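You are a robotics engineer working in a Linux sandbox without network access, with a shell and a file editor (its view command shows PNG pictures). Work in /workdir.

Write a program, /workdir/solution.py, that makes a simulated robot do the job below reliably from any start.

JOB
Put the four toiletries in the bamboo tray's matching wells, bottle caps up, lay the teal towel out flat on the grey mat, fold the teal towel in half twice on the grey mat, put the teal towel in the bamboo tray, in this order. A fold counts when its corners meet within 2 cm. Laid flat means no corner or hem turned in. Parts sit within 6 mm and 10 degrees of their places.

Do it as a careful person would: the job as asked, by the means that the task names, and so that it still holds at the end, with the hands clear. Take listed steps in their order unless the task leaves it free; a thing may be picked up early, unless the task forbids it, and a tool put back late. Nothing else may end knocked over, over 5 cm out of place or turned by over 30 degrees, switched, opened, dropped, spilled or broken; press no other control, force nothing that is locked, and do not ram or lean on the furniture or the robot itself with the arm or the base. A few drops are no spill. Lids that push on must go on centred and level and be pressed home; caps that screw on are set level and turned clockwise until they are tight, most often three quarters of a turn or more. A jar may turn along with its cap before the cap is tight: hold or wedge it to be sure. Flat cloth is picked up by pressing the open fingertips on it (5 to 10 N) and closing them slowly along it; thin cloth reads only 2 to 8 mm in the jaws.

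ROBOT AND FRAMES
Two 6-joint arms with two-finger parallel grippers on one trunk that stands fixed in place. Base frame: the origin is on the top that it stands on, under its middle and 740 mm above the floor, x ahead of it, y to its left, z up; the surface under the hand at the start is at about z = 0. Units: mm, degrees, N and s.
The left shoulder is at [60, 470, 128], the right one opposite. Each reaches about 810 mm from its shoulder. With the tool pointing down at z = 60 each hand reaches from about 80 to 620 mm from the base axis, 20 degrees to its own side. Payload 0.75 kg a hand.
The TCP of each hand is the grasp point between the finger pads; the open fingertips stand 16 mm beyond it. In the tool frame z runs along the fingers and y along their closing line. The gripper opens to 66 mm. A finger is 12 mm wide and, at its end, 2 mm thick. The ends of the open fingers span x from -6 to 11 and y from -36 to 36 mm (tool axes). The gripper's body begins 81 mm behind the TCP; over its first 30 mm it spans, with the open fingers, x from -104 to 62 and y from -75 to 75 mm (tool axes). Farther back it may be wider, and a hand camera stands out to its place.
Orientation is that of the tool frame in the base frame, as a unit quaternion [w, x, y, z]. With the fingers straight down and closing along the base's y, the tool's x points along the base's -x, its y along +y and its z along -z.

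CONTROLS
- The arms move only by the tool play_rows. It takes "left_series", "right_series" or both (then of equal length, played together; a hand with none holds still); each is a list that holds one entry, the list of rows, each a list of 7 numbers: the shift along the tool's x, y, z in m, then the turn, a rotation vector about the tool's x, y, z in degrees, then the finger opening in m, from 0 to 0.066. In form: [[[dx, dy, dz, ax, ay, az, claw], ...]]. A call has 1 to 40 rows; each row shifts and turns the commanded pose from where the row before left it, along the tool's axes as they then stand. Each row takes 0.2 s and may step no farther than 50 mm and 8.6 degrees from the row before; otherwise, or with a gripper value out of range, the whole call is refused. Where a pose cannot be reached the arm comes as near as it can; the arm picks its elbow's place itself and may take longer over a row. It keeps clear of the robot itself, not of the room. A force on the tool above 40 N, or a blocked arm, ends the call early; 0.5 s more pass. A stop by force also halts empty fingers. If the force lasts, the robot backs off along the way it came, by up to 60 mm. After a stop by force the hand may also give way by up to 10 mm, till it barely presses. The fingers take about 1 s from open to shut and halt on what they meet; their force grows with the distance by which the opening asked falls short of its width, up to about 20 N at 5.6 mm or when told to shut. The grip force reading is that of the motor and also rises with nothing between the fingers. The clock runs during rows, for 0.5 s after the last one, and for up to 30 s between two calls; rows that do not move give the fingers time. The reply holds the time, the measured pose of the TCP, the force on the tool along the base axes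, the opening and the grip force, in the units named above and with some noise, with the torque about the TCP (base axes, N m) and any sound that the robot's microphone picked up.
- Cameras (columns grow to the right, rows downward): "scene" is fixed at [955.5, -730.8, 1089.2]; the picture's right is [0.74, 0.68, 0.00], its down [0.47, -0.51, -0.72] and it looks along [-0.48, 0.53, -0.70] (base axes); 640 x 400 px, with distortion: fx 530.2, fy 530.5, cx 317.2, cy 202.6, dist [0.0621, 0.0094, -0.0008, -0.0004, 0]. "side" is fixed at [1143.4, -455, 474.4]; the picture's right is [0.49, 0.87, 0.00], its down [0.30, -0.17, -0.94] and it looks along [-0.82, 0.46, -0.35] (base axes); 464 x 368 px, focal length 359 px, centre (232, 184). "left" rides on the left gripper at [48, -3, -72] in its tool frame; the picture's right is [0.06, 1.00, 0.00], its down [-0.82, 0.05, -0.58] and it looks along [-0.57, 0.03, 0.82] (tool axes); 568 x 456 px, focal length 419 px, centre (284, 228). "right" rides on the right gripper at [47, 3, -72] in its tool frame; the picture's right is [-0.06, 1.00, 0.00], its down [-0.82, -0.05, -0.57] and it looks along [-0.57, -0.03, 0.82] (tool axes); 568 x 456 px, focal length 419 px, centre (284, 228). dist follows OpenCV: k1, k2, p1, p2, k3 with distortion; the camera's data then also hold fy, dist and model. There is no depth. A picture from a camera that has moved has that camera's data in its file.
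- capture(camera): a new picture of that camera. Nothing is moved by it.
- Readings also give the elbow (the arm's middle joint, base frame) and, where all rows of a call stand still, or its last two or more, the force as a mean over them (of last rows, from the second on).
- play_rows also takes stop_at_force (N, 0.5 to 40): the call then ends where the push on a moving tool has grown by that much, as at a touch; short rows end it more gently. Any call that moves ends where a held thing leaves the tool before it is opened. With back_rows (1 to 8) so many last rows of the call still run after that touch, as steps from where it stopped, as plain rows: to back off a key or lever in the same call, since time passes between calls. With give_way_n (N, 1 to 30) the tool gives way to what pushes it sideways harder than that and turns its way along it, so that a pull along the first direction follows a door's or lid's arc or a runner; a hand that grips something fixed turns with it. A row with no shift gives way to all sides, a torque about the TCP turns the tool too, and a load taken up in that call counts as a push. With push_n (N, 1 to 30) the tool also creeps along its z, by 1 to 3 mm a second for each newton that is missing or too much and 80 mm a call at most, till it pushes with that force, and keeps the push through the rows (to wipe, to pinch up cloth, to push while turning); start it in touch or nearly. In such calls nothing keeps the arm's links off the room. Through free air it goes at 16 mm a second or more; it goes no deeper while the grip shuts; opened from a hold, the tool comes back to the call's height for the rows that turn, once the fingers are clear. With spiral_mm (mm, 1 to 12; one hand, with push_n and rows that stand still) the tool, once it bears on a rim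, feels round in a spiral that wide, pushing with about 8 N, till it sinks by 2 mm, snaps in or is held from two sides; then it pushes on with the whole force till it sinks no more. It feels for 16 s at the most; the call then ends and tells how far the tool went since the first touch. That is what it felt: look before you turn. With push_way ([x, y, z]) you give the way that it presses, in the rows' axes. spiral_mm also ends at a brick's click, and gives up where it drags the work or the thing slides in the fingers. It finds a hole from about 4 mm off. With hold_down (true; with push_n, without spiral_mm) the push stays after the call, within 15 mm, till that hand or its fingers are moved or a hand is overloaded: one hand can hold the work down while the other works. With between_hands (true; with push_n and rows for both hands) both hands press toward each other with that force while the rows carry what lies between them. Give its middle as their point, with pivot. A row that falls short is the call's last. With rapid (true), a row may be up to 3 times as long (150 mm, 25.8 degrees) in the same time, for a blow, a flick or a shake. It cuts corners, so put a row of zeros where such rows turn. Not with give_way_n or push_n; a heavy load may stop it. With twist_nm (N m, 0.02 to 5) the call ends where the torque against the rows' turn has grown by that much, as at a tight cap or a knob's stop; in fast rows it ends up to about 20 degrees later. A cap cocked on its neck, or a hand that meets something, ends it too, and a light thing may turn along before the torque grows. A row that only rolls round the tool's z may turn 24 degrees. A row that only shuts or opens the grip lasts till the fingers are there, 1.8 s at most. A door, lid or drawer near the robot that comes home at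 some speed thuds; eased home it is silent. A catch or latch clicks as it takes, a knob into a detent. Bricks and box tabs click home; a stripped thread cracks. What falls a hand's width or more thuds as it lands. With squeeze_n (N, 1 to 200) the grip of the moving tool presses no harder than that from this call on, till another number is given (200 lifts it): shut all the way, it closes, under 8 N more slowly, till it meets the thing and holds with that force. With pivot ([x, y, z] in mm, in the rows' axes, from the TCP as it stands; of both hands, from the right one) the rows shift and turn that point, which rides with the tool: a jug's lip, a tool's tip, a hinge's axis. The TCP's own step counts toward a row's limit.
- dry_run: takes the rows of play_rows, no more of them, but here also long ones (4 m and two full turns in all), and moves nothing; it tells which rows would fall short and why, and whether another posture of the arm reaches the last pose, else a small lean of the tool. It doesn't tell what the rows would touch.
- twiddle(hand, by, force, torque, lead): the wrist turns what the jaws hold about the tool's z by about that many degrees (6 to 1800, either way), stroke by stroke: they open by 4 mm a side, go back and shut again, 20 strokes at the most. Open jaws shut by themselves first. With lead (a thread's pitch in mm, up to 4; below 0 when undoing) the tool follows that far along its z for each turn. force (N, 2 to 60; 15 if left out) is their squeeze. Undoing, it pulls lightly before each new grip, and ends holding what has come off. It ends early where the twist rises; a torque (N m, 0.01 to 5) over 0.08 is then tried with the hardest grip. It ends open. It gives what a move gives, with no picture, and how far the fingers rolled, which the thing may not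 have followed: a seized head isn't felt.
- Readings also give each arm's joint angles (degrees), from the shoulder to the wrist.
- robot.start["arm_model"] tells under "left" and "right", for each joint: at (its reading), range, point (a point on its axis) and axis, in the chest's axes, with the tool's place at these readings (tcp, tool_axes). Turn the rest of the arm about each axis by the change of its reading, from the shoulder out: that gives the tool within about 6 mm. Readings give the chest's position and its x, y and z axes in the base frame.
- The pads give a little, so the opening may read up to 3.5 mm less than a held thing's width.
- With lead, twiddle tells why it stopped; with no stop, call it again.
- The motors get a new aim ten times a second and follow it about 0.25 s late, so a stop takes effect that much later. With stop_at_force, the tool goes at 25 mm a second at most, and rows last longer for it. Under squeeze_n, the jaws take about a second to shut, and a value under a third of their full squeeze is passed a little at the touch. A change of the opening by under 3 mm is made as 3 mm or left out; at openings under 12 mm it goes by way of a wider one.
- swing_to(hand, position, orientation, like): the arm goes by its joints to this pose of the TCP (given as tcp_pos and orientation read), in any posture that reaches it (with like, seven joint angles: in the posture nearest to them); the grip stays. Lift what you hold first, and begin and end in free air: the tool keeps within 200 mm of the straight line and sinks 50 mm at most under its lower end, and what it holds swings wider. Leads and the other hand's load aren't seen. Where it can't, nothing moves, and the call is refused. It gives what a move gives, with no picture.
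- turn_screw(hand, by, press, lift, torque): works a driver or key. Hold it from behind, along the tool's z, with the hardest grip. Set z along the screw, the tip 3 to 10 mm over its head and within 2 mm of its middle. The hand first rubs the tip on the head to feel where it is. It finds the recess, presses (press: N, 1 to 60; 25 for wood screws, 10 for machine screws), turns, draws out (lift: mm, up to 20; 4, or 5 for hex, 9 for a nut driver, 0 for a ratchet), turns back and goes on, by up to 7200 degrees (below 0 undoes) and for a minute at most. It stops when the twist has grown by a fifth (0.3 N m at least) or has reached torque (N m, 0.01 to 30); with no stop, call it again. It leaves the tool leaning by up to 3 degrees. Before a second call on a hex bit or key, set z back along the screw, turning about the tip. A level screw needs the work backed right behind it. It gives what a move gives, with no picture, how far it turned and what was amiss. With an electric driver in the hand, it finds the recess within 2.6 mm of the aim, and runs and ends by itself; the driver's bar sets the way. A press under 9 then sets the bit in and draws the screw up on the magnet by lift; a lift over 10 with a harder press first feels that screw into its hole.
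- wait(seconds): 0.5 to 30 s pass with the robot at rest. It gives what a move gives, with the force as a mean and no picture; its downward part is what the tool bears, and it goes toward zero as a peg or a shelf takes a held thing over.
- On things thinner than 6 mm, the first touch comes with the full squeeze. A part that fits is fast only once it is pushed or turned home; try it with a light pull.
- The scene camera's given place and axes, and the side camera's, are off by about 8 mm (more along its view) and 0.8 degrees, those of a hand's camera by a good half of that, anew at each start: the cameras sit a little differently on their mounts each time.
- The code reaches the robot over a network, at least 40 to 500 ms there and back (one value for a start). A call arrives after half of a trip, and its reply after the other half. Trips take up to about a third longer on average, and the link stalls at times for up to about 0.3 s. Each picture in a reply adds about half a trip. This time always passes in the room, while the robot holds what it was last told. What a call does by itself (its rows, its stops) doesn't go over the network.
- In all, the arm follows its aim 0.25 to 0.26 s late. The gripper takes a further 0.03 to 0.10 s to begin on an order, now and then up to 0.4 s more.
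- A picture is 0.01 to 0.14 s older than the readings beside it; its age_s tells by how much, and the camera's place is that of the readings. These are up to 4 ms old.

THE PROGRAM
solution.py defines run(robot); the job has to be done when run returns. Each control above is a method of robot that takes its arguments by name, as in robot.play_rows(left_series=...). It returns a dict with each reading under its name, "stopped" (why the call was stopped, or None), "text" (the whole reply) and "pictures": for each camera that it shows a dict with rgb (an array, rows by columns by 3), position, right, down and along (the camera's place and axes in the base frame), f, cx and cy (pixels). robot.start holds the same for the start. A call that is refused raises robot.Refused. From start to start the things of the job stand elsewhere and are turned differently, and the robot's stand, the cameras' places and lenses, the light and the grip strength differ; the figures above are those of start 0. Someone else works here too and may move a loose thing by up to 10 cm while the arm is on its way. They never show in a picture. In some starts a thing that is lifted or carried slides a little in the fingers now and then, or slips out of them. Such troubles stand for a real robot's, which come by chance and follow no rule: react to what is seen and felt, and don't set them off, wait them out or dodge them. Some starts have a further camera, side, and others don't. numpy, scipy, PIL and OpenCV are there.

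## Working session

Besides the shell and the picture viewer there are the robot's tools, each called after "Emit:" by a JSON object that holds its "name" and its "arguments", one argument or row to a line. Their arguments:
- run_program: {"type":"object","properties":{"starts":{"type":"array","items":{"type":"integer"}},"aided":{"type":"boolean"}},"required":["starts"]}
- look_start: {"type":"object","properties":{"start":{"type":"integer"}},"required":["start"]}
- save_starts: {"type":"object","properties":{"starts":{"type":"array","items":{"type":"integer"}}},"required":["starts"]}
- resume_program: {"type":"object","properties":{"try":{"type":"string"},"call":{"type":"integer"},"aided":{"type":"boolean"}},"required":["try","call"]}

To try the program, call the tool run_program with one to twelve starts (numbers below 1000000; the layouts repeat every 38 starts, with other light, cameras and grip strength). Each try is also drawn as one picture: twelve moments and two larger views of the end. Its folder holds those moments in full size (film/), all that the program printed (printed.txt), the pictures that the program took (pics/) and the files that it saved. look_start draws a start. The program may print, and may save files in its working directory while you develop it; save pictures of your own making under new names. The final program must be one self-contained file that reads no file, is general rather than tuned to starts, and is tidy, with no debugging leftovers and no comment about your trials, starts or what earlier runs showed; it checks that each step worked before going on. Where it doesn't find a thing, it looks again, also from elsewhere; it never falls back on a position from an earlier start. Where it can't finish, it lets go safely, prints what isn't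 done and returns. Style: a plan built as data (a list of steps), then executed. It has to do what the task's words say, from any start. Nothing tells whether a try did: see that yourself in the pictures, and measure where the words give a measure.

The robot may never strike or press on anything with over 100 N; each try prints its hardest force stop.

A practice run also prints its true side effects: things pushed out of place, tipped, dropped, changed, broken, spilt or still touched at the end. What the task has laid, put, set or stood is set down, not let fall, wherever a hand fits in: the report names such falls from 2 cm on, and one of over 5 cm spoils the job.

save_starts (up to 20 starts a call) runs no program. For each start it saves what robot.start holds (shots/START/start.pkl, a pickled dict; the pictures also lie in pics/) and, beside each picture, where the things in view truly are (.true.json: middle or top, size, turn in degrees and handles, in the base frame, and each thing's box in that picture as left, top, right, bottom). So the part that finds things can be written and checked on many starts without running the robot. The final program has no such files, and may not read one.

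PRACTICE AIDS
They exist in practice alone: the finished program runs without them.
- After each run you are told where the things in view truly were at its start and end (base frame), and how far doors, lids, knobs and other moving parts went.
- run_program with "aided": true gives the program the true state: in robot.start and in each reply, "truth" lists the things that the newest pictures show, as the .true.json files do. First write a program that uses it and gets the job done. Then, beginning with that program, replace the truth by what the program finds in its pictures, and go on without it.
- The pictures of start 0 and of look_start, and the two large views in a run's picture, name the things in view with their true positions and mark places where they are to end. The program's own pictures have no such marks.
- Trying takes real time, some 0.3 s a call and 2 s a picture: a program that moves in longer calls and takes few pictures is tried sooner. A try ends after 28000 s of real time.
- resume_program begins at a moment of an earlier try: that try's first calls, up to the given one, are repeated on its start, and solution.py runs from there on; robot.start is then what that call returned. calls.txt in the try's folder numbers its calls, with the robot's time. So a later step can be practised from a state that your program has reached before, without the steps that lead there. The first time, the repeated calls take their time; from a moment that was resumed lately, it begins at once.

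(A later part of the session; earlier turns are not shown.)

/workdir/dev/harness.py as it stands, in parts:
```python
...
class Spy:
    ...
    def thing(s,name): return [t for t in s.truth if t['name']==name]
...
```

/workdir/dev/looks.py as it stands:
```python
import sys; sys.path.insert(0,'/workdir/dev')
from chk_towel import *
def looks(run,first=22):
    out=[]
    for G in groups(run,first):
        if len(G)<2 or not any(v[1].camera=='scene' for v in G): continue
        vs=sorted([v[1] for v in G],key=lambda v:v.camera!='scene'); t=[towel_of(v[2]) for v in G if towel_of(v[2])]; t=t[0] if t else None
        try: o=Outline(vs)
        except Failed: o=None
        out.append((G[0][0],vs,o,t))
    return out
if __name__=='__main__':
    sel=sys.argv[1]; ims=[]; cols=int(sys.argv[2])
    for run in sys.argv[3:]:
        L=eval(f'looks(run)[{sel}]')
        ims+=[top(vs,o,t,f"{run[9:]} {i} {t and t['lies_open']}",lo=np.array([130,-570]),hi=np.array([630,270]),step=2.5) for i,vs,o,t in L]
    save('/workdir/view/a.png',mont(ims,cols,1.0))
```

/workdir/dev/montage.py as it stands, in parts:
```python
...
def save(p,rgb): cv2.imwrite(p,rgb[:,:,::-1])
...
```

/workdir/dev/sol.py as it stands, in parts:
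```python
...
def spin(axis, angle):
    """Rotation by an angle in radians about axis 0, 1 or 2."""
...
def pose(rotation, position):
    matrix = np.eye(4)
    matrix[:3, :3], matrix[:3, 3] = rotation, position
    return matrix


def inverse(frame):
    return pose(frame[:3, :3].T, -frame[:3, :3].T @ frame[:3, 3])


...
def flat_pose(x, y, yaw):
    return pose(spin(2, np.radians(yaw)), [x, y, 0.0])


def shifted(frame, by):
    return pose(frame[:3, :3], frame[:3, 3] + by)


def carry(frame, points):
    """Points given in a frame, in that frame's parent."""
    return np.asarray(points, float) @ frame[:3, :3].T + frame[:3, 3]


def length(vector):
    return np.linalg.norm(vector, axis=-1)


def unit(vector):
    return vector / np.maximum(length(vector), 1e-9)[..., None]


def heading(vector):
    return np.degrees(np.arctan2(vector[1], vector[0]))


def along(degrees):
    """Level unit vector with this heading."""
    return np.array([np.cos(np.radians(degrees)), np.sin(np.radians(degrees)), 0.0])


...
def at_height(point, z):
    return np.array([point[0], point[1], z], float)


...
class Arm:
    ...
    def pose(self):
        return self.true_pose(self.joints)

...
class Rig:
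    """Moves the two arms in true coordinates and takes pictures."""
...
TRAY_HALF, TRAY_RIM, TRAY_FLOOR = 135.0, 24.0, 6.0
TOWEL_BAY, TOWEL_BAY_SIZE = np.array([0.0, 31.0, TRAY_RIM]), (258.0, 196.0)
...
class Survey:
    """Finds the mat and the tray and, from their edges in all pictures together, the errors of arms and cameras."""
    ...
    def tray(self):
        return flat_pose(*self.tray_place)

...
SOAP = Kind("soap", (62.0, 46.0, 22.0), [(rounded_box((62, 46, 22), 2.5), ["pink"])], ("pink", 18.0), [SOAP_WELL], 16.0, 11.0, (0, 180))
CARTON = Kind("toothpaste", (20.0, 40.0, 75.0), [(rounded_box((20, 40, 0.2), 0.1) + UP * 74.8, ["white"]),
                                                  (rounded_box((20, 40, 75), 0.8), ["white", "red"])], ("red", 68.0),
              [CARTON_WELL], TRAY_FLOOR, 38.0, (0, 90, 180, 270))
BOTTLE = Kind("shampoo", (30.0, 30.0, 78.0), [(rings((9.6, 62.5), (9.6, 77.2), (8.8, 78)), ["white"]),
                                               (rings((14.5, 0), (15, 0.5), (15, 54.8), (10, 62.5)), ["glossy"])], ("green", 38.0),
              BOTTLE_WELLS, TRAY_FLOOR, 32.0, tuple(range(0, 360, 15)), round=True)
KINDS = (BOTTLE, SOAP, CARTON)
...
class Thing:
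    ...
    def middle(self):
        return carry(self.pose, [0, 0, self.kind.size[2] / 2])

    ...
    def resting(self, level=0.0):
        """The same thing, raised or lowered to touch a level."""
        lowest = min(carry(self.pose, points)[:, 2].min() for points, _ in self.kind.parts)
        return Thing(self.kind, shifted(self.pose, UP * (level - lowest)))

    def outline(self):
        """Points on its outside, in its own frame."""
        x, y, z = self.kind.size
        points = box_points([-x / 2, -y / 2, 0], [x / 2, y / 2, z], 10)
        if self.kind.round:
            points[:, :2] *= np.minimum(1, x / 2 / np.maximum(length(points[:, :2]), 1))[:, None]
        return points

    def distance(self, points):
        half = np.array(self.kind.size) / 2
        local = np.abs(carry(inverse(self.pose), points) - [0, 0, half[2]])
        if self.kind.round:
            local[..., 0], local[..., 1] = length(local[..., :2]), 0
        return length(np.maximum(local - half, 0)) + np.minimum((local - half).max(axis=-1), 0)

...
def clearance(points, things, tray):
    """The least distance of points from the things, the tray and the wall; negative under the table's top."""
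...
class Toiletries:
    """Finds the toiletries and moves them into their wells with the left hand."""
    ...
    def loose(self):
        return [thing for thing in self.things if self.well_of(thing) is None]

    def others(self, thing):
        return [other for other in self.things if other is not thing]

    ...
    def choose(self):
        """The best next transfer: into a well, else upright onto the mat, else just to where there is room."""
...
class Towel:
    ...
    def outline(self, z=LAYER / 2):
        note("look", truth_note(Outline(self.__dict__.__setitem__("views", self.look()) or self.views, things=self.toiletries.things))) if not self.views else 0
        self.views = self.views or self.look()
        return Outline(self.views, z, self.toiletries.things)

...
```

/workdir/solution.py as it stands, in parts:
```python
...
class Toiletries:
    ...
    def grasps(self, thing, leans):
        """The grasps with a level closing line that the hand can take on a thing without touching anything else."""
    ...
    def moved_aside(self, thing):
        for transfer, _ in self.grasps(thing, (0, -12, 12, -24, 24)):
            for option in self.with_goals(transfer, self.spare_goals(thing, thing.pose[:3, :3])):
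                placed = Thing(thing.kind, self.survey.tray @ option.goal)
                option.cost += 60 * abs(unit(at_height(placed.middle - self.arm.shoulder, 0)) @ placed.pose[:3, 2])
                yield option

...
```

```bash
cd /workdir; sed -n 70,110p runs/042_start1042/calls.txt | cut -c1-260; ls runs/042_start1042/pics | head -60; cat src/20_arm.py
```

```text
70 99.7 s play_rows
71 101.5 s play_rows
72 103.5 s play_rows
73 103.6 s capture
74 106.5 s play_rows
75 106.6 s capture
76 108.8 s play_rows
77 110.2 s play_rows
78 111.6 s play_rows
79 113.4 s play_rows
80 117.8 s play_rows
81 117.8 s capture
82 119.5 s play_rows
83 119.6 s capture
84 121.3 s play_rows
85 122.5 s play_rows
86 123.7 s play_rows
87 125.2 s play_rows
88 125.3 s capture
89 126.8 s play_rows
90 129.0 s play_rows
91 131.0 s play_rows
92 132.4 s play_rows
93 132.5 s capture
94 134.5 s play_rows
95 134.6 s capture
96 136.1 s play_rows
97 138.2 s play_rows
98 139.6 s play_rows
99 141.5 s play_rows
100 143.8 s play_rows
101 145.4 s play_rows
102 146.8 s play_rows
103 148.6 s play_rows
104 151.4 s play_rows
105 151.5 s capture
106 153.5 s play_rows
107 153.6 s capture
108 155.4 s play_rows
109 155.5 s capture
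110 157.8 s play_rows
000_left.json
000_left.png
000_right.json
000_right.png
000_scene.json
000_scene.png
000_side.json
000_side.png
001_scene.json
001_scene.png
003_left.json
003_left.png
004_right.json
004_right.png
007_left.json
007_left.png
008_right.json
008_right.png
010_left.json
010_left.png
011_right.json
011_right.png
014_left.json
014_left.png
015_right.json
015_right.png
017_left.json
017_left.png
018_right.json
018_right.png
021_left.json
021_left.png
022_right.json
022_right.png
024_left.json
024_left.png
025_right.json
025_right.png
029_left.json
029_left.png
032_left.json
032_left.png
034_left.json
034_left.png
036_left.json
036_left.png
039_left.json
039_left.png
042_left.json
042_left.png
050_left.json
050_left.png
052_left.json
052_left.png
058_left.json
058_left.png
064_left.json
064_left.png
067_left.json
067_left.png

# ---------------------------------------------------------------- arms

UPPER_ARM = np.array([59.55, 0.0, 300.0])
FOREARM = 300.0
WRIST_TO_TCP = 199.75
FINGER_TIP = 16.0
OPEN = 66.0
ELBOW_ROOM = 92.0
JOINT_RANGE = np.radians([[-120, 120], [-30, 68], [22, 160], [-120, 120], [8, 124], [-171, 171]])
ROW_TIME = 0.2
STIFFNESS = np.array([300.0, 300.0, 280.0, 70.0, 70.0, 70.0])  # N m per radian
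PALM = [[x, y, -96] for x in (-86, -42, 0, 44) for y in (-57, -19, 19, 57)] + [[52, 0, -75]]
TIP = pose(np.eye(3), [4.0, 0.0, FINGER_TIP])  # the middle between the fingertips, in the tool frame


class Arm:
    """Kinematics of one arm, with the errors of its readings and the lag of its soft joints."""

    def __init__(self, hand, start):
        self.hand = hand
        self.sense = -1.0 if hand == "left" else 1.0
        self.shoulder = np.add(start["arm_model"][hand]["point"][1], start["chest position"]).round()
        self.errors = np.zeros(18)  # joint zeros, then shift and turn of the camera's mount and of the arm's foot
        self.wall = np.inf  # its y
        self.take(start)
        self.command, self.push, self.led = self.joints.copy(), 0.0, np.zeros(6)
        self.opening = min(self.gap, OPEN)
        self.given_mount = inverse(self.read_pose) @ given_camera_pose(start["pictures"][hand])

    def take(self, reply):
        w, x, y, z = reply[self.hand + "_orientation"]
        self.read_pose = pose(Rotation.from_quat([x, y, z, w]).as_matrix(), reply[self.hand + "_tcp_pos"])
        self.gap, self.bearing = reply[self.hand + "_finger_gap"], reply[self.hand + "_wrist_force"][2]
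        coarse = np.radians(np.delete(reply[self.hand + "_joint angles"], 2))
        slopes = np.column_stack([self.links(coarse + 1e-4 * axis)[2][:3, 3] - self.links(coarse)[2][:3, 3] for axis in np.eye(6)]) / 1e-4
        miss = self.read_pose[:3, 3] - self.links(coarse)[2][:3, 3]
        self.joints = coarse + slopes.T @ np.linalg.solve(slopes @ slopes.T + 200 ** 2 * np.eye(3), miss)  # the angles are read rounded

    def links(self, joints):
        """Elbow, wrist and tool pose as the motors would read them."""
        upper = spin(2, self.sense * joints[0]) @ spin(1, joints[1])
        fore = upper @ spin(1, joints[2])
        tool = fore @ spin(2, self.sense * joints[3]) @ spin(1, joints[4]) @ spin(2, self.sense * joints[5])
        elbow = self.shoulder + upper @ UPPER_ARM
        wrist = elbow + fore[:, 2] * FOREARM
        return elbow, wrist, pose(tool, wrist + tool[:, 2] * WRIST_TO_TCP)

    def read_inverse(self, tool):
        """Joints, elbow up, at which the motors read this pose; None if it is too far."""
        wrist = tool[:3, 3] - tool[:3, 2] * WRIST_TO_TCP - self.shoulder
        upper, span = length(UPPER_ARM), length(wrist)
        cosine = (span ** 2 - upper ** 2 - FOREARM ** 2) / (2 * upper * FOREARM)
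        if abs(cosine) > 1:
            return None
        bend, crank, swivel = np.arccos(cosine), np.arctan2(UPPER_ARM[0], UPPER_ARM[2]), np.arctan2(wrist[1], wrist[0])
        raised = np.arccos(wrist[2] / span) - np.arctan2(FOREARM * np.sin(bend), upper + FOREARM * cosine)
        rest = (spin(2, swivel) @ spin(1, raised + bend)).T @ tool[:3, :3]
        return np.array([self.sense * swivel, raised - crank, bend + crank, self.sense * np.arctan2(rest[1, 2], rest[0, 2]),
                         np.arccos(np.clip(rest[2, 2], -1, 1)), self.sense * np.arctan2(rest[2, 1], -rest[2, 0])])

    def foot(self, errors):
        pivot = pose(np.eye(3), at_height(self.shoulder, 0))
        return pivot @ nudge(errors[12:]) @ inverse(pivot)

    def true_pose(self, joints, errors=None):
        errors = self.errors if errors is None else errors
        return self.foot(errors) @ self.links(joints + np.radians(errors[:6]))[2]

    def mount(self, errors=None):
        """The camera's pose in the tool frame."""
        return self.given_mount @ nudge((self.errors if errors is None else errors)[6:12])

    @property
    def pose(self):
        return self.true_pose(self.joints)

    @property
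    def tip(self):
        return self.pose @ TIP

    def solve(self, tool):
        """Readings at which the tool truly has this pose; None if the arm cannot take it."""
        joints = self.read_inverse(inverse(self.foot(self.errors)) @ tool)
        if joints is None:
            return None
        joints = joints - np.radians(self.errors[:6])
        inside = np.all(joints > JOINT_RANGE[:, 0]) and np.all(joints < JOINT_RANGE[:, 1])
        return joints if inside and self.links(joints)[0][1] < self.wall - ELBOW_ROOM else None

    def leant(self, position, rotation, most=90, spare=2):
        """The tool pose with the fingertips at a position and this rotation, leant to or from the shoulder as little as the arm needs."""
        axis = along(heading(np.subtract(position, self.shoulder)) - 90.0)
        for lean in sorted(range(-most, most + 1, 2), key=abs):
            tools = [pose(turn((lean + more) * axis) @ rotation, position) @ inverse(TIP) for more in (0, -spare, spare)]
            if all(joints is not None and abs(joints[3]) < np.radians(95) for joints in map(self.solve, tools)):
                return tools[0]
        raise Failed(f"the {self.hand} hand cannot reach {np.round(position)}")

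    def raised(self, tool, height):
        """A tool pose with its fingertips brought to a height."""
        return self.leant(at_height((tool @ TIP)[:3, 3], height), tool[:3, :3])

    def track(self, poses):
        """Readings along a way through poses: the fingertips go straight where they can, the tool turns as the joints do."""
        track = [self.joints]
        for tool in poses:
            first, last = track[-1], self.solve(tool)
            if last is None:
                raise Failed(f"the {self.hand} hand cannot reach {tool[:3, 3].round()}")
            shares = np.linspace(0, 1, 13)[1:]
            curved = [first + share * (last - first) for share in shares]
            start, end = (self.true_pose(first) @ TIP)[:3, 3], (tool @ TIP)[:3, 3]
            straight = [self.solve(pose(self.true_pose(joints)[:3, :3], start + share * (end - start)) @ inverse(TIP))
                        for share, joints in zip(shares, curved)]
            track += straight if all(joints is not None and np.abs(joints - other).max() < 0.6
                                     for joints, other in zip(straight, curved)) else curved
        return np.array(track)

    def balls(self, joints):
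        """Middles and radii of balls that fill the forearm and the hand."""
        elbow, wrist, tool = self.links(joints)
        spine = np.r_[np.linspace(elbow, wrist, 8), carry(tool, [[0, 0, -155], [0, 0, -110], [0, 0, -45], [0, 0, -10]])]
        return np.r_[spine, carry(tool, PALM)], np.r_[np.full(len(spine), 48.0), np.full(len(PALM), 24.0)]

    def softness(self, joints):
        """How far weight pulls each joint from its command, and how far friction lets it lag."""
        out = length((self.links(joints)[1] - self.shoulder)[:2])
        return np.radians([[0, 0.00235 * out, 0.47, 0, 0, 0], [0.14, 0.2 + 0.0014 * out, 0.48, 0.15, 0.28, 0.17]])

    def flex(self, joints, push):
        """How far beyond its reading each joint has to be commanded for the fingertips to push down with a force."""
        def height(values):
            return carry(self.links(values)[2], TIP[:3, 3])[2]
        return np.array([height(joints) - height(joints + 1e-4 * axis) for axis in np.eye(6)]) * 10 * push / STIFFNESS

    def commands(self, path, push=0.0):
        """Joint commands that lead the soft joints, against weight and friction, along a path of readings."""
        sag, friction = self.softness(self.joints)
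        lead = self.command - self.joints + sag - self.flex(self.joints, self.push)
        extra = np.zeros(6)  # how much more than expected a joint lags in the way that it was last led
        if self.push:
            lead = np.clip(lead, -friction, friction)
        else:
            surplus = lead - np.where(self.led, self.led * friction, np.clip(lead, -friction, friction))
            extra = np.clip(surplus / 2, -0.004, 0.004) * np.abs(self.led)
            self.command, lead = self.command - surplus + extra, lead - surplus + extra
        last, result = self.joints, []
        for index, joints in enumerate(path):
            sag, friction = self.softness(joints)
            low, high = -friction + extra * (self.led < 0), friction + extra * (self.led > 0)
            lead = np.clip(lead + 12 * (joints - last), low, high)
            result.append(joints - sag + lead + (self.flex(joints, push) if push and (self.push or index >= len(path) - 2) else 0))
            last = joints
        self.push, self.led = push, (1.0 * (lead > high - 1e-4) - (lead < low + 1e-4)) * (push == 0)
        return result

    def stopped(self):
        """After a stop, the command holds the arm where it is."""
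        self.command, self.push, self.led = self.joints - self.softness(self.joints)[0], 0.0, np.zeros(6)

    def rows(self, commands, openings):
        poses = [self.links(joints)[2] for joints in [self.command] + commands]
        steps = [inverse(a) @ b for a, b in zip(poses, poses[1:])]
        return [[float(v) for v in (*step[:3, 3] / 1000, *turn_of(step[:3, :3]), opening / 1000)]
                for step, opening in zip(steps, openings)]


class Rig:
    """Moves the two arms in true coordinates and takes pictures."""

    def __init__(self, robot):
        self.robot = robot
        self.arms = {hand: Arm(hand, robot.start) for hand in HANDS}
        self.scene_error = np.zeros(6)

    def take(self, reply):
        for arm in self.arms.values():
            arm.take(reply)
        return reply

    def move(self, ways, speed=200.0, openings=None, rest=0, push=0.0, **options):
        """Takes each hand through its poses (as many for each), in step; returns why it stopped, or None."""
        tracks = {hand: self.arms[hand].track(way if isinstance(way, list) else [way]) for hand, way in ways.items()}
        self.keep_apart(tracks)
        tools = [[self.arms[hand].links(joints)[2] for joints in track] for hand, track in tracks.items()]
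        times = np.max([[max(length(b[:3, 3] - a[:3, 3]) / speed, length(turn_of(a[:3, :3].T @ b[:3, :3])) / 34, 1e-6)
                         for a, b in zip(series, series[1:])] for series in tools], axis=0)
        times = np.r_[0, np.cumsum(times)]
        count = int(np.ceil(times[-1] / ROW_TIME + 1.2))
        pace = np.minimum(1, np.minimum(np.arange(count) + 1.0, count - np.arange(count) - 0.4) / 2)
        marks = np.r_[np.cumsum(pace) / pace.sum(), np.ones(rest)] * times[-1]
        paths = {hand: np.column_stack([np.interp(marks, times, column) for column in track.T]) for hand, track in tracks.items()}
        return self.play({hand: self.arms[hand].commands(path, push) for hand, path in paths.items()}, openings, **options)

    def room_between(self, joints):
        """The least distance between the two arms at these readings; an arm without any stands where it is."""
        (left, left_radii), (right, right_radii) = (arm.balls(joints.get(hand, arm.joints)) for hand, arm in self.arms.items())
        return (cdist(left, right) - left_radii[:, None] - right_radii).min()

    def keep_apart(self, tracks):
        rooms = [self.room_between(dict(zip(tracks, joints))) for joints in list(zip(*tracks.values()))[::3]]
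        if min(rooms) < min(rooms[0] - 1, 5):
            raise Failed("the arms would meet")

    def press(self, hands, push):
        """Bears down with a force on what the fingertips touch."""
        self.play({hand: self.arms[hand].commands([self.arms[hand].joints] * 2, push) for hand in hands})

    def play(self, commands, openings=None, **options):
        while True:
            long = [index for hand, series in commands.items() for index, row in enumerate(self.arms[hand].rows(series, np.zeros(len(series))))
                    if length(row[:3]) > 0.049 or length(row[3:6]) > 8.4]
            if not long:
                break
            commands = {hand: series[:long[0]] + [(([self.arms[hand].command] + series)[long[0]] + series[long[0]]) / 2] + series[long[0]:]
                        for hand, series in commands.items()}
        rows = {}
        for hand, series in commands.items():
            arm = self.arms[hand]
            final = (openings or {}).get(hand, arm.opening)
            rows[hand] = arm.rows(series, np.linspace(arm.opening, final, len(series) + 1)[1:])
            arm.opening = final
        count = len(next(iter(rows.values())))
        for part in np.array_split(np.arange(count), int(np.ceil(count / 40))):
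            series = {hand + "_series": [[rows[hand][i] for i in part]] for hand in rows}
            try:
                reply = self.take(self.robot.play_rows(**series, **options))
            except self.robot.Refused as refusal:
                raise Failed(f"a move was refused: {refusal}") from refusal
            stopped = reply["stopped"] or next((f"{name}: {reply[name]}" for name in reply if "out of reach" in name), None)
            for hand in rows:
                self.arms[hand].command = commands[hand][part[-1]]
            if stopped:
                for arm in self.arms.values():
                    arm.stopped()
                return stopped
        return None

    def grip(self, openings, seconds=0.2, **options):
        """Works the fingers while the arms stand still."""
        count = max(1, round(seconds / ROW_TIME))
        return self.play({hand: [self.arms[hand].command] * count for hand in openings}, openings, **options)

    def look(self, camera):
        return View(self, camera, self.robot.capture(camera=camera)["pictures"][camera])
```

```bash
cd /workdir; ls dev shots | head -150; sed -n 1,60p dev/chk_moves.py; cat dev/harness.py | head -120; grep -n "TABLE_AREA =" solution.py
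```

```text
dev:
__pycache__
allpics.py
an1.py
an_edge.py
an_edge2.py
an_fric.py
an_k.py
brief.py
build.py
cal004.py
calls.py
chk_edge.py
chk_find.py
chk_flat.py
chk_mid.py
chk_mid2.py
chk_moves.py
chk_over.py
chk_shift.py
chk_snag.py
chk_things.py
chk_top.py
chk_top2.py
chk_towel.py
chk_views.py
cl.py
cornerpics.py
exp_c1.py
exp_c2.py
exp_c3.py
exp_c4.py
exp_c5.py
exp_c6.py
exp_f1.py
exp_f2.py
exp_fric.py
exp_full.py
exp_k1.py
exp_k2.py
exp_k3.py
exp_p1.py
exp_p2.py
exp_p3.py
exp_r1.py
exp_t1.py
exp_t2.py
exp_w1.py
exp_w2.py
fake.py
final_corners.py
fing.py
fing2.py
fing3.py
fitm.py
folds.py
harness.py
heldpics.py
kin.py
last.sh
lastpic.py
lint.py
looks.py
mk_corners.py
mk_mid.py
montage.py
mot.py
off.py
packpics.py
packs.py
pick_views.py
pics.py
pinches.py
pinchstat.py
pnp.pkl
pnp.py
sag.py
shots.py
sidepics.py
sol.py
stages.py
stopinfo.py
vis.py
ws.py
zoomheld.py

shots:
0
1
10
11
12
13
14
15
16
17
18
19
2
20
21
22
23
24
25
26
27
28
29
3
30
31
32
33
34
35
36
37
4
5
6
7
8
9
import sys,time; sys.path.insert(0,'/workdir/dev')
from looks import *
def towel_for(run,vs):
    d=pickle.load(open(run+'/cal.pkl','rb')); g=vs[0].rig; sv=Survey(g); sv.mat_place=d['mat']; sv.tray_place=d['tray']
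    return Towel(g,sv,Toiletries(g,sv))
import pickle as _pk, time as _tm, traceback as _tb
np.set_printoptions(precision=1,suppress=True,linewidth=200)
class Spy:
    def __init__(s,robot):
        s._r=robot; s.start=s.start0=robot.start; s.Refused=robot.Refused; s.n=0; s.truth=robot.start.get('truth'); s.t=0; s.t0=_tm.time()
        s.f=open('log.pkl','wb'); _pk.dump(('start',{},robot.start),s.f); s.dbg=open('dbg.txt','w'); s.rig=None
        globals()['SPY']=s
    def __getattr__(s,name):
        fn=getattr(s._r,name)
        def call(**kw):
            r=fn(**kw); s.n+=1; s.t=r.get('time_s',s.t); s.last=r
            if r.get('truth'): s.truth=r['truth']
            d={k:v for k,v in r.items() if k!='text'}
            if s.rig: d['state']=dict(errors={h:a.errors.copy() for h,a in s.rig.arms.items()},scene=s.rig.scene_error.copy(),cmd={h:a.command.copy() for h,a in s.rig.arms.items()})
            _pk.dump((name,kw,d),s.f); s.f.flush()
            if r['stopped']: dbg('STOP',r['stopped'])
            for k in r:
                if 'short' in k: dbg('SHORT',k,r[k])
            return r
        return call
    def thing(s,name): return [t for t in s.truth if t['name']==name]
def dbg(*a):
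    print(f'[{SPY.n} {SPY.t:.0f}s]',*a,file=SPY.dbg,flush=True)
def readlog(d):
    out=[]
    with open(d+'/log.pkl','rb') as f:
        while True:
            try: out.append(_pk.load(f))
            except EOFError: return out
def tw():
    t=SPY.thing('teal towel') if SPY.truth else None
    return t[0] if t else None
def twc():
    t=tw(); return np.array(t['own_corners']) if t else None
def snap(g,cams=('scene',),note=''):
    vs=[g.look(c) for c in cams]; t=tw()
    dbg(note,'corners',t and t['own_corners'],'open',t and t.get('lies_open'),'top',t and t['top_z'])
    return vs
def st(g,h,note=''):
    a=g.arms[h]; r=SPY.last
    dbg(note,h,a.pose[:3,3],'gap',a.gap,'F',r.get(h+'_wrist_force'),'grip',r.get(h+'_grip_force'))
def keep(g,sv,name='state.pkl',**more):
    _pk.dump(dict(n=SPY.n,start=SPY.start0,errors={h:a.errors for h,a in g.arms.items()},scene=g.scene_error,cmd={h:a.command for h,a in g.arms.items()},opening={h:a.opening for h,a in g.arms.items()},mat=sv.mat_place,tray=sv.tray_place,more=more),open(name,'wb'))
    dbg('KEPT',name,'call',SPY.n)
class _R: pass
def restore(robot,path):
    d=_pk.load(open(path,'rb')); f=_R(); f.start=d['start']; g=Rig(f); g.robot=robot; robot.rig=g; robot.start0=d['start']; robot.n=d['n']
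    for h,a in g.arms.items(): a.errors=d['errors'][h]; a.command=d['cmd'][h]; a.opening=d['opening'][h]
    g.scene_error=d['scene']; g.take(robot.wait(seconds=0.5))
    sv=Survey.__new__(Survey); sv.rig=g; sv.views=[]; sv.mat_place=d['mat']; sv.tray_place=d['tray']
    return g,sv,d['more']

def note(*a):
    dbg(*[round(float(x),2) if isinstance(x,(float,np.floating)) else x for x in a])
def truth_note(o):
    t=tw()
    if not t: return ''
    return f"open {t['lies_open']} top {t['top_z']} own {np.array(t['own_corners']).astype(int).tolist()} seen {[(*c.point[:2].round().astype(int).tolist(),round(c.angle)) for c in o.corners()]}"
def truth_now(g):
    g.look('scene'); t=tw()
    return t and np.array(t['own_corners']).astype(int).tolist()
def quad_note(o):
    cs,stray=o.quad(); P=np.array([c.point[:2] for c in cs]); C=twc()
    d=np.linalg.norm(C[:,None,:2]-C[None,:,:2],axis=2)
    dbg('QUAD',P.round().astype(int).tolist(),'sides',length(P-np.roll(P,1,axis=0)),'ang',[round(c.angle) for c in cs],'stray',round(stray,1),'pairs',d[np.triu_indices(4,1)].round().astype(int).tolist())
558:TABLE_AREA = (100, -800), (800, 800)
```

```bash
cd /workdir; python3 - <<'E'
from PIL import Image
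import os
fs=sorted(f for f in os.listdir('runs/042_start1042/pics') if f.endswith('png') and int(f[:3])>=93)[:16]
print(fs)
im=Image.new('RGB',(4*400,4*320))
for i,f in enumerate(fs): im.paste(Image.open('runs/042_start1042/pics/'+f).resize((400,320)),(i%4*400,i//4*320))
im.save('view/a.png')
E
```

```text
['099_left.png', '102_left.png', '107_left.png', '113_left.png', '116_left.png', '128_left.png', '130_left.png', '132_left.png', '134_left.png', '137_left.png', '139_left.png', '141_left.png', '144_left.png', '146_left.png', '148_left.png', '150_left.png']
```

View /workdir/view/a.png

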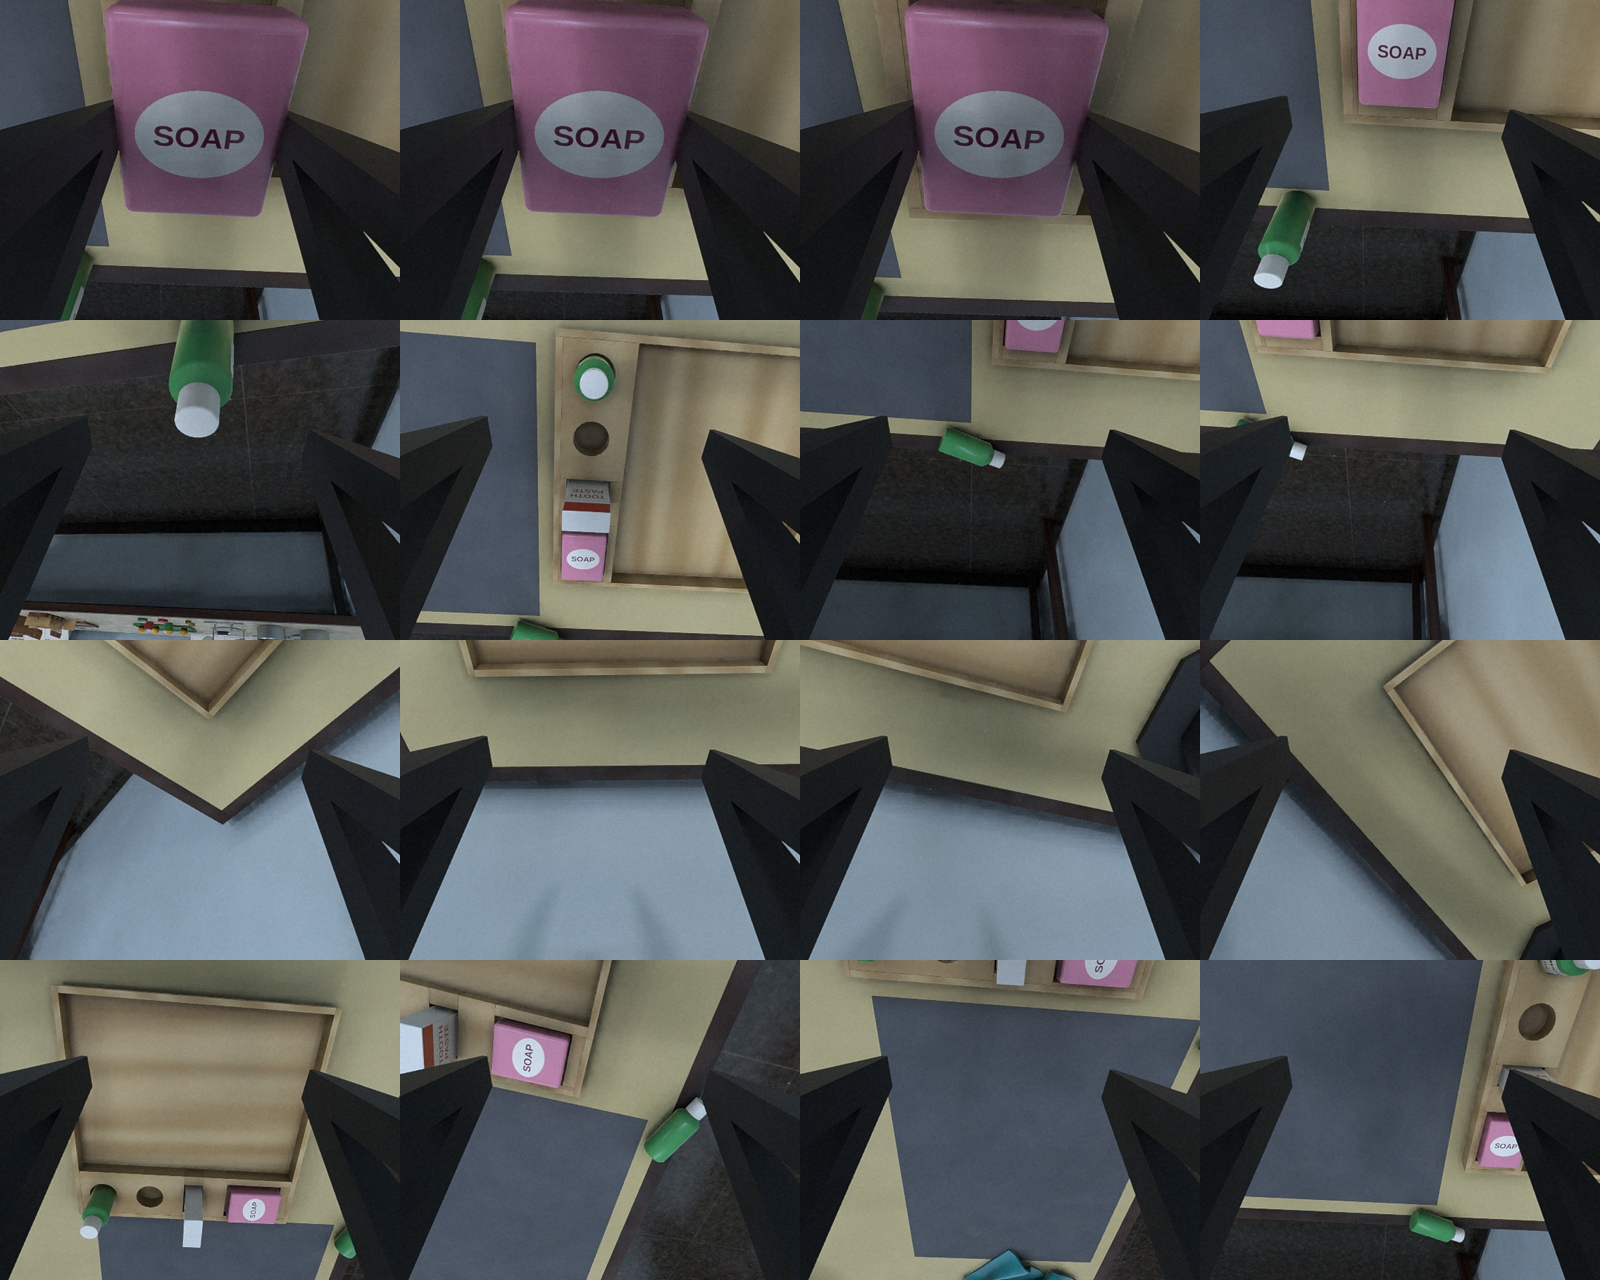

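```bash
cd /workdir; ls shots/16 shots/16/pics; python3 -c "
import json,glob
print(json.load(open('shots/16/pics/'+[f for f in __import__('os').listdir('shots/16/pics') if 'scene' in f and 'true' in f][0])))" | cut -c1-1500; cat dev/looks.py dev/shots.py | head -60; sed -n 535,575p solution.py; grep -n "class Survey" -A40 solution.py | head -80; nproc
```

```text
shots/16:
pics
start.pkl

shots/16/pics:
000_left.json
000_left.png
000_left.true.json
000_right.json
000_right.png
000_right.true.json
000_scene.json
000_scene.png
000_scene.true.json
000_side.json
000_side.png
000_side.true.json
{'time_s': 0.0, 'things': [{'name': 'boxed soap', 'centre': [571.0, 288.0, 11.0], 'size': [46.0, 62.0, 22.0], 'yaw': -166.0, 'tilt': 0, 'foot_top_z': [0.0, 22.0], 'box': [407, 278, 438, 303]}, {'name': 'toothpaste carton', 'centre': [597.0, 462.0, 38.0], 'size': [40.0, 20.0, 75.0], 'yaw': -74.0, 'tilt': 0, 'foot_top_z': [0.0, 75.0], 'box': [487, 273, 513, 304]}, {'name': 'little shampoo bottle', 'centre': [620.0, 177.0, 39.0], 'size': [30.0, 30.0, 78.0], 'yaw': 121.0, 'tilt': 0, 'foot_top_z': [0.0, 78.0], 'box': [373, 286, 388, 316]}, {'name': 'little shampoo bottle', 'centre': [561.0, 383.0, 39.0], 'size': [30.0, 30.0, 78.0], 'yaw': 68.0, 'tilt': 0, 'foot_top_z': [0.0, 78.0], 'box': [454, 264, 470, 293]}, {'name': 'teal towel', 'centre': [479.0, -379.0, 20.0], 'corners': [[485.0, -472.0, 3.0], [621.0, -367.0, 3.0], [441.0, -225.0, 3.0], [357.0, -343.0, 6.0]], 'top_z': 66.0, 'own_corners': [[504.0, -406.0, 3.0], [422.0, -474.0, 7.0], [441.0, -225.0, 3.0], [621.0, -367.0, 3.0]], 'lies_open': 0.32, 'box': [112, 238, 217, 321]}, {'name': 'grey mat', 'top': [435.0, -30.0, 0.0], 'size': [470.0, 340.0], 'yaw': 90.0}, {'name': 'bamboo tray', 'top': [388.0, 391.0, 6.0], 'size': [196.0, 258.0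], 'yaw': 90.0}, {'name': 'bamboo tray', 'centre': [388.0, 360.0, 12.0], 'size': [270.0, 270.0, 24.0], 'yaw': 90.0, 'tilt': 0, 'foot_top_z': [0.0, 24.0], 'box': [379, 200, 502, 279]}]}
import sys; sys.path.insert(0,'/workdir/dev')
from chk_towel import *
def looks(run,first=22):
    out=[]
    for G in groups(run,first):
        if len(G)<2 or not any(v[1].camera=='scene' for v in G): continue
        vs=sorted([v[1] for v in G],key=lambda v:v.camera!='scene'); t=[towel_of(v[2]) for v in G if towel_of(v[2])]; t=t[0] if t else None
        try: o=Outline(vs)
        except Failed: o=None
        out.append((G[0][0],vs,o,t))
    return out
if __name__=='__main__':
    sel=sys.argv[1]; ims=[]; cols=int(sys.argv[2])
    for run in sys.argv[3:]:
        L=eval(f'looks(run)[{sel}]')
        ims+=[top(vs,o,t,f"{run[9:]} {i} {t and t['lies_open']}",lo=np.array([130,-570]),hi=np.array([630,270]),step=2.5) for i,vs,o,t in L]
    save('/workdir/view/a.png',mont(ims,cols,1.0))
import sys; sys.path.insert(0,'/workdir/dev')
from off import *
# usage: shots.py COLS run:call[,call..] ...
ims=[]
for a in sys.argv[2:]:
    run,cs=a.split(':'); L=readlog('/workdir/runs/'+run)
    for c in cs.split(','):
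        n,kw,d=L[int(c)-0]
        for k in range(0,4):
            if L[int(c)+k][0]=='capture': n,kw,d=L[int(c)+k]; break
        im=np.asarray(d['pictures'][kw['camera']]['rgb']); im=np.clip(im*1.3,0,255).astype(np.uint8)
        im=cv2.copyMakeBorder(im,0,456-im.shape[0],0,640-im.shape[1],0)
        ims.append(label(np.ascontiguousarray(im),f'{run[4:]} {c} {kw["camera"]}'))
save('/workdir/view/b.png',mont(ims,int(sys.argv[1]),1.0))
def circle_edges(centre, radius, count=24):
    outward = np.array([along(angle) for angle in np.arange(count) * 360 / count])
    return Edges(centre + radius * outward, np.cross(UP, outward), outward)


# ---------------------------------------------------------------- the mat, the tray and the arms' errors

MAT_SIZE = np.array([340.0, 470.0])
TRAY_HALF, TRAY_RIM, TRAY_FLOOR = 135.0, 24.0, 6.0
TOWEL_BAY, TOWEL_BAY_SIZE = np.array([0.0, 31.0, TRAY_RIM]), (258.0, 196.0)
BOTTLE_WELLS = [np.array([-102.5, -101.4, TRAY_RIM]), np.array([-45.2, -101.4, TRAY_RIM])]
CARTON_WELL = np.array([8.7, -101.3, TRAY_RIM])
SOAP_WELL = np.array([84.0, -101.5, TRAY_RIM])
MAT_EDGES = rectangle_edges([0, 0, 0], MAT_SIZE, 6)
TRAY_EDGES = (circle_edges(BOTTLE_WELLS[0], 17) + circle_edges(BOTTLE_WELLS[1], 17) + rectangle_edges(CARTON_WELL, (23, 43), 4)
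              + rectangle_edges(SOAP_WELL, (67, 50), 5) + rectangle_edges(TOWEL_BAY, TOWEL_BAY_SIZE, 8))
CLOSE_TRAY_EDGES = (circle_edges(BOTTLE_WELLS[0], 17, 48) + circle_edges(BOTTLE_WELLS[1], 17, 48) + rectangle_edges(CARTON_WELL, (23, 43), 2)
                    + rectangle_edges(SOAP_WELL, (67, 50), 3) + rectangle_edges(TOWEL_BAY, TOWEL_BAY_SIZE, 5))
FINGER_EDGES = (straight_edge([0.5, 33, 16], [8, 33, 16], [0, 0, 1], 1.2) + straight_edge([-1.8, 33, 14], [-6.7, 33, -16], [-1, 0, 0], 3)
                + straight_edge([0.5, -33, 16], [8, -33, 16], [0, 0, 1], 1.2) + straight_edge([-1.8, -33, 14], [-6.7, -33, -16], [-1, 0, 0], 3))
ARM_SPREAD = np.array([1.5, 1, 1, 3, 2, 2] + [3, 3, 3, 0.5, 0.5, 0.5] + [4, 4, 2, 0.3, 0.3, 0.3])
SCENE_SPREAD = np.array([8, 8, 12, 0.8, 0.8, 0.8])
WALL_BEYOND_TRAY = 285.0
TABLE_AREA = (100, -800), (800, 800)

# Where the hands look from: x and y from the mat's middle, height, yaw and lean.
HIGH_VIEWS = [{"left": (-120, 270, 280, -20, -15), "right": (-90, -170, 290, -45, -25)},
              {"left": (-60, 340, 220, 60, -25), "right": (-60, -60, 220, 80, 10)}]
LOW_VIEWS = [{"left": (30, 230, 150, 90, 10), "right": (50, -240, 140, 90, 10)},
             {"left": (-170, 220, 140, 45, 10), "right": (-170, -140, 140, 90, -35)},
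             {"left": (-170, 340, 140, -45, -35), "right": (-170, 40, 130, 45, 10)},
             {"left": (-60, 230, 140, -45, -15), "right": (-170, -140, 130, 0, 10)},
             {"left": (-170, 140, 130, -90, 10), "right": (-60, -160, 130, -45, 10)}]
ASIDE = {"right": (-90, -300, 250, 0, 0)}


def mat_border(inner, outer):
    return (outer.yellow - inner.yellow > 0.22) & (inner.red > -0.3) & (inner.light > 0.3 * outer.light) & (outer.light > 1.2 * inner.light)


def well_border(inner, outer):
602:class Survey:
603-    """Finds the mat and the tray and, from their edges in all pictures together, the errors of arms and cameras."""
604-
605-    def __init__(self, rig):
606-        self.rig, self.views = rig, []
607-        self.mat_place, self.tray_place = np.zeros((2, 3))
608-
609-    def measure(self):
610-        """Looks at the mat and the tray from many sides, first from high up, and fits all errors to what is seen."""
611-        scene = self.rig.look("scene")
612-        self.views = [scene]
613-        self.mat_place = best_fit(scene, np.clip(scene.yellow, -0.15, 0.25), MAT_EDGES, 0, range(-20, 21, 2), 7)[0]
614-        self.adjust([8, 5, 3], with_tray=False)
615-        for views, reaches in ((HIGH_VIEWS, [60, 30, 15]), (LOW_VIEWS, [30, 15])):
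616-            for places in views:
617-                self.go_to(places)
618-                self.views += [self.rig.look(hand) for hand in HANDS]
619-            self.adjust(reaches, with_tray=False)
620-            self.find_tray(scene)
621-            self.adjust([10, 5, 3, 3])
622-        self.rig.arms["left"].wall = self.tray_place[1] + WALL_BEYOND_TRAY
623-        self.go_to(ASIDE)
624-
625-    def go_to(self, places):
626-        self.rig.move({hand: pose(pointing(yaw, lean), self.mat[:3, 3] + [x, y, z]) for hand, (x, y, z, yaw, lean) in places.items()}, rest=1)
627-
628-    def is_sound(self):
629-        """Whether each hand has seen the mat's edges, and the left one the tray's, just where the fit puts them."""
630-        counts = {("left", "mat"): 0, ("right", "mat"): 0, ("left", "tray"): 0}
631-        for view in self.views:
632-            for name, points, _, _ in self.matches(view, 2, True):
633-                if (view.camera, name) in counts:
634-                    counts[view.camera, name] += len(points)
635-        return min(counts.values()) > 60
636-
637-    def find_tray(self, scene):
638-        wood = np.log(scene.light + 5) * (scene.yellow > 0.1)
639-        shade = np.where(wood > 0, wood - ndimage.gaussian_filter(wood, 6) / np.maximum(ndimage.gaussian_filter((wood > 0) * 1.0, 6), 0.01), 0)
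640-        self.tray_place = best_fit(scene, np.clip(shade, -0.3, 0.3), TRAY_EDGES, TRAY_RIM, range(-180, 180, 3), 4)[0]
641-
642-    @property
2
```

```bash
cd /workdir; cat > dev/chk_fallen.py <<'E'
"""How often a thing that has fallen somewhere can be taken."""
import sys,json,pickle,time; sys.path.insert(0,'/workdir/dev')
import sol
from sol import *
np.set_printoptions(precision=1,suppress=True,linewidth=200)
sol.note=lambda *a:0
class R: pass
def world(n):
    r=R(); r.start=pickle.load(open(f'/workdir/shots/{n}/start.pkl','rb')); g=Rig(r); sv=Survey(g)
    T=json.load(open(f'/workdir/shots/{n}/pics/000_scene.true.json'))['things']
    sv.mat_place=np.r_[next(t for t in T if t['name']=='grey mat')['top'][:2],0.]
    sv.tray_place=np.r_[next(t for t in T if t['name']=='bamboo tray' and 'centre' in t)['centre'][:2],0.]
    g.arms['left'].wall=sv.tray_place[1]+285
    K={'boxed soap':SOAP,'toothpaste carton':CARTON,'little shampoo bottle':BOTTLE}
    things=[Thing(K[t['name']],flat_pose(*t['centre'][:2],t['yaw']+90)) for t in T if t['name'] in K]
    t=Toiletries(g,sv); t.things=things; return t
def scenario(rng,n):
    t=world(n); th=t.things; k=rng.integers(len(th)); me=th[k]; sv=t.survey
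    free={id(K):list(K.wells) for K in KINDS}
    well=free[id(me.kind)].pop(rng.integers(len(free[id(me.kind)])))
    for o in th:
        if o is not me and rng.random()<0.5: o.pose=sv.tray@pose(np.eye(3),at_height(free[id(o.kind)].pop(),o.kind.floor))
    start=me.middle; share=rng.choice([0,0,rng.random()]); p=start+share*(carry(sv.tray,well)-start)
    if me.kind is SOAP: Rm=spin(2,np.radians(heading(me.pose[:3,0])+rng.normal()*15+share*rng.uniform(-90,90))); d=rng.normal(size=3)*10
    else:
        a=rng.uniform(0,360); d=along(a)*rng.uniform(20,60)+rng.normal(size=3)*(15 if me.kind is BOTTLE else 4)
        Rm=spin(2,np.radians(a))@spin(1,np.pi/2)@(spin(2,np.pi/2) if me.kind is CARTON and rng.random()<0.15 else np.eye(3))
    p=at_height(p+d,0); x=Thing(me.kind,pose(Rm,np.zeros(3))).resting(); x=Thing(me.kind,shifted(x.pose,p-at_height(x.middle,0)))
    L=carry(inverse(sv.tray)@x.pose,x.outline())
    if np.all(np.abs(L[:,:2]-TOWEL_BAY[:2])<np.array(TOWEL_BAY_SIZE)/2): x=x.resting(TRAY_FLOOR)
    elif np.any(np.abs(L[:,:2]).max(1)<TRAY_HALF): return None
    if x.middle[0]>sv.mat_place[0]+208 or x.middle[1]>sv.tray_place[1]+250: return None
    if min(o.distance(carry(x.pose,x.outline())).min() for o in t.others(me))<0: return None
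    me.pose=x.pose; return t,me
def finish(t,me):
    """Plays the transfers through; gives the ways."""
    log=[]
    for _ in range(9):
        if not t.loose(): return True,log
        t0=time.time()
        try: tr=t.choose()
        except Failed: return False,log
        log.append((tr.thing.kind.name[:2]+('*' if tr.thing is me else ''),'in' if tr.well is not None else 'up' if tr.goal[2,2]>.99 else 'aside',round(time.time()-t0,1)))
        tr.thing.pose=t.survey.tray@tr.goal
    return False,log
if __name__=='__main__':
    seed,count=int(sys.argv[1]),int(sys.argv[2]); res={}
    for i in range(seed,seed+count):
        rng=np.random.default_rng(i); s=scenario(rng,i%38)
        if not s: continue
        t,me=s; m=me.middle; rad=unit(at_height(m-t.arm.shoulder,0)); ax=me.pose[:3,0 if me.kind is SOAP else 2]
        info=f"{i} {me.kind.name} {m.round()} dist {length((m-t.arm.shoulder)[:2]):.0f} off radial {np.degrees(np.arccos(abs(rad@ax))):.0f} tray gap {clearance(carry(me.pose,me.outline())+[0,0,5],[],t.survey.tray):.0f}"
        ok,log=finish(t,me); res.setdefault(me.kind.name,[]).append(ok)
        if not ok or len(sys.argv)>3: print('OK ' if ok else 'BAD',info,log,flush=True)
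    print({k:(sum(v),len(v)) for k,v in res.items()})
E
(timeout 550 python3 dev/chk_fallen.py 0 130 > /tmp/f1.txt &  timeout 550 python3 dev/chk_fallen.py 130 130 > /tmp/f2.txt; wait); cat /tmp/f1.txt /tmp/f2.txt
```

```text
BAD 20 shampoo [594. 532.  15.] dist 538 off radial 29 tray gap 17 [('sh', 'in', 0.4)]
BAD 39 shampoo [429. 603.  15.] dist 392 off radial 35 tray gap 2 [('so', 'in', 0.0)]
BAD 104 shampoo [504. 474.  15.] dist 444 off radial 84 tray gap 13 [('so', 'in', 0.0)]
BAD 122 shampoo [548. 347.  15.] dist 503 off radial 68 tray gap 5 []
{'toothpaste': (12, 12), 'shampoo': (33, 37), 'soap': (18, 18)}
BAD 134 shampoo [547. 445.  15.] dist 488 off radial 87 tray gap 10 [('to', 'in', 0.5), ('sh', 'in', 0.4), ('so', 'in', 0.0)]
BAD 137 toothpaste [459. 273.  16.] dist 445 off radial 17 tray gap 5 [('sh', 'in', 0.4)]
BAD 139 toothpaste [492. 556.  20.] dist 441 off radial 20 tray gap 11 [('so', 'in', 0.0)]
BAD 146 shampoo [601. 566.  15.] dist 549 off radial 30 tray gap 17 [('sh*', 'aside', 0.5), ('sh*', 'aside', 0.7), ('sh*', 'aside', 0.7), ('sh*', 'aside', 0.7), ('sh*', 'aside', 0.7), ('sh*', 'aside', 0.7), ('sh*', 'aside', 0.7), ('sh*', 'aside', 0.7), ('sh*', 'aside', 0.7)]
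BAD 148 soap [551. 209.  11.] dist 557 off radial 79 tray gap 9 [('to', 'in', 0.6), ('sh', 'in', 0.5), ('sh', 'in', 0.1)]
BAD 163 toothpaste [473. 417.  16.] dist 417 off radial 8 tray gap 2 [('sh', 'in', 0.8), ('sh', 'in', 0.4)]
BAD 171 shampoo [347. 631.  15.] dist 329 off radial 68 tray gap 17 [('so', 'in', 0.1), ('to', 'in', 0.0)]
BAD 193 shampoo [467. 572.  15.] dist 420 off radial 20 tray gap 17 [('to', 'in', 0.0)]
BAD 200 soap [503. 394.  11.] dist 450 off radial 73 tray gap 3 [('to', 'in', 0.0)]
BAD 205 shampoo [520. 602.  15.] dist 478 off radial 29 tray gap 17 [('to', 'in', 0.0)]
BAD 218 shampoo [499. 529.  15.] dist 443 off radial 67 tray gap 2 [('so', 'in', 0.4), ('sh', 'in', 0.4), ('to', 'up', 0.5), ('to', 'in', 0.0)]
BAD 219 soap [556. 217.  11.] dist 557 off radial 80 tray gap 2 [('sh', 'in', 0.5), ('sh', 'in', 0.2)]
BAD 249 shampoo [548. 569.  15.] dist 498 off radial 6 tray gap 17 [('to', 'in', 0.1), ('so', 'in', 0.0)]
{'shampoo': (31, 38), 'toothpaste': (17, 20), 'soap': (16, 19)}
```

```bash
cd /workdir; cmp solution.py sol_v2.py && echo v2; cat > /tmp/why.py <<'E'
import sys; sys.path.insert(0,'/workdir/dev')
from chk_fallen import *
for i in map(int,sys.argv[1:]):
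    rng=np.random.default_rng(i); t,me=scenario(rng,i%38); p0=me.pose.copy(); ok,log=finish(t,me); me.pose=p0
    print(i,me.kind.name,me.middle.round(),'axis',round(heading(me.pose[:3,0 if me.kind is SOAP else 2])),'tray',t.survey.tray_place[:2],'loose',[(x.kind.name[:2],x.middle.round()[:2].tolist()) for x in t.loose() if x is not me],
      'grasps',[len(list(t.grasps(x,(0,-12,12,-24,24)))) for x in t.loose()], 'aside',[len(list(t.moved_aside(x))) for x in t.loose()])
E
timeout 500 python3 /tmp/why.py 20 39 104 122 134 137 139 146 148 163 171 193 200 205 218 219 249
```

```text
v2
20 shampoo [594. 532.  15.] axis 36 tray [388. 310.] loose [] grasps [0] aside [0]
39 shampoo [429. 603.  15.] axis 54 tray [338. 360.] loose [] grasps [0] aside [0]
104 shampoo [504. 474.  15.] axis -95 tray [338. 410.] loose [] grasps [0] aside [0]
122 shampoo [548. 347.  15.] axis -82 tray [388. 310.] loose [] grasps [0] aside [0]
134 shampoo [547. 445.  15.] axis -90 tray [388. 310.] loose [] grasps [0] aside [0]
137 toothpaste [459. 273.  16.] axis 171 tray [388. 310.] loose [] grasps [0] aside [0]
139 toothpaste [492. 556.  20.] axis 31 tray [388. 310.] loose [] grasps [0] aside [0]
146 shampoo [601. 566.  15.] axis 40 tray [388. 410.] loose [] grasps [6] aside [251]
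148 soap [551. 209.  11.] axis -129 tray [388. 360.] loose [] grasps [0] aside [0]
163 toothpaste [473. 417.  16.] axis -179 tray [388. 310.] loose [] grasps [0] aside [0]
171 shampoo [347. 631.  15.] axis 141 tray [338. 410.] loose [] grasps [0] aside [0]
193 shampoo [467. 572.  15.] axis 174 tray [338. 360.] loose [] grasps [0] aside [0]
200 soap [503. 394.  11.] axis 98 tray [338. 360.] loose [] grasps [0] aside [0]
205 shampoo [520. 602.  15.] axis 167 tray [338. 360.] loose [] grasps [0] aside [0]
218 shampoo [499. 529.  15.] axis 75 tray [338. 410.] loose [] grasps [0] aside [0]
219 soap [556. 217.  11.] axis -107 tray [388. 310.] loose [] grasps [0] aside [0]
249 shampoo [548. 569.  15.] axis 5 tray [388. 360.] loose [] grasps [0] aside [0]
```

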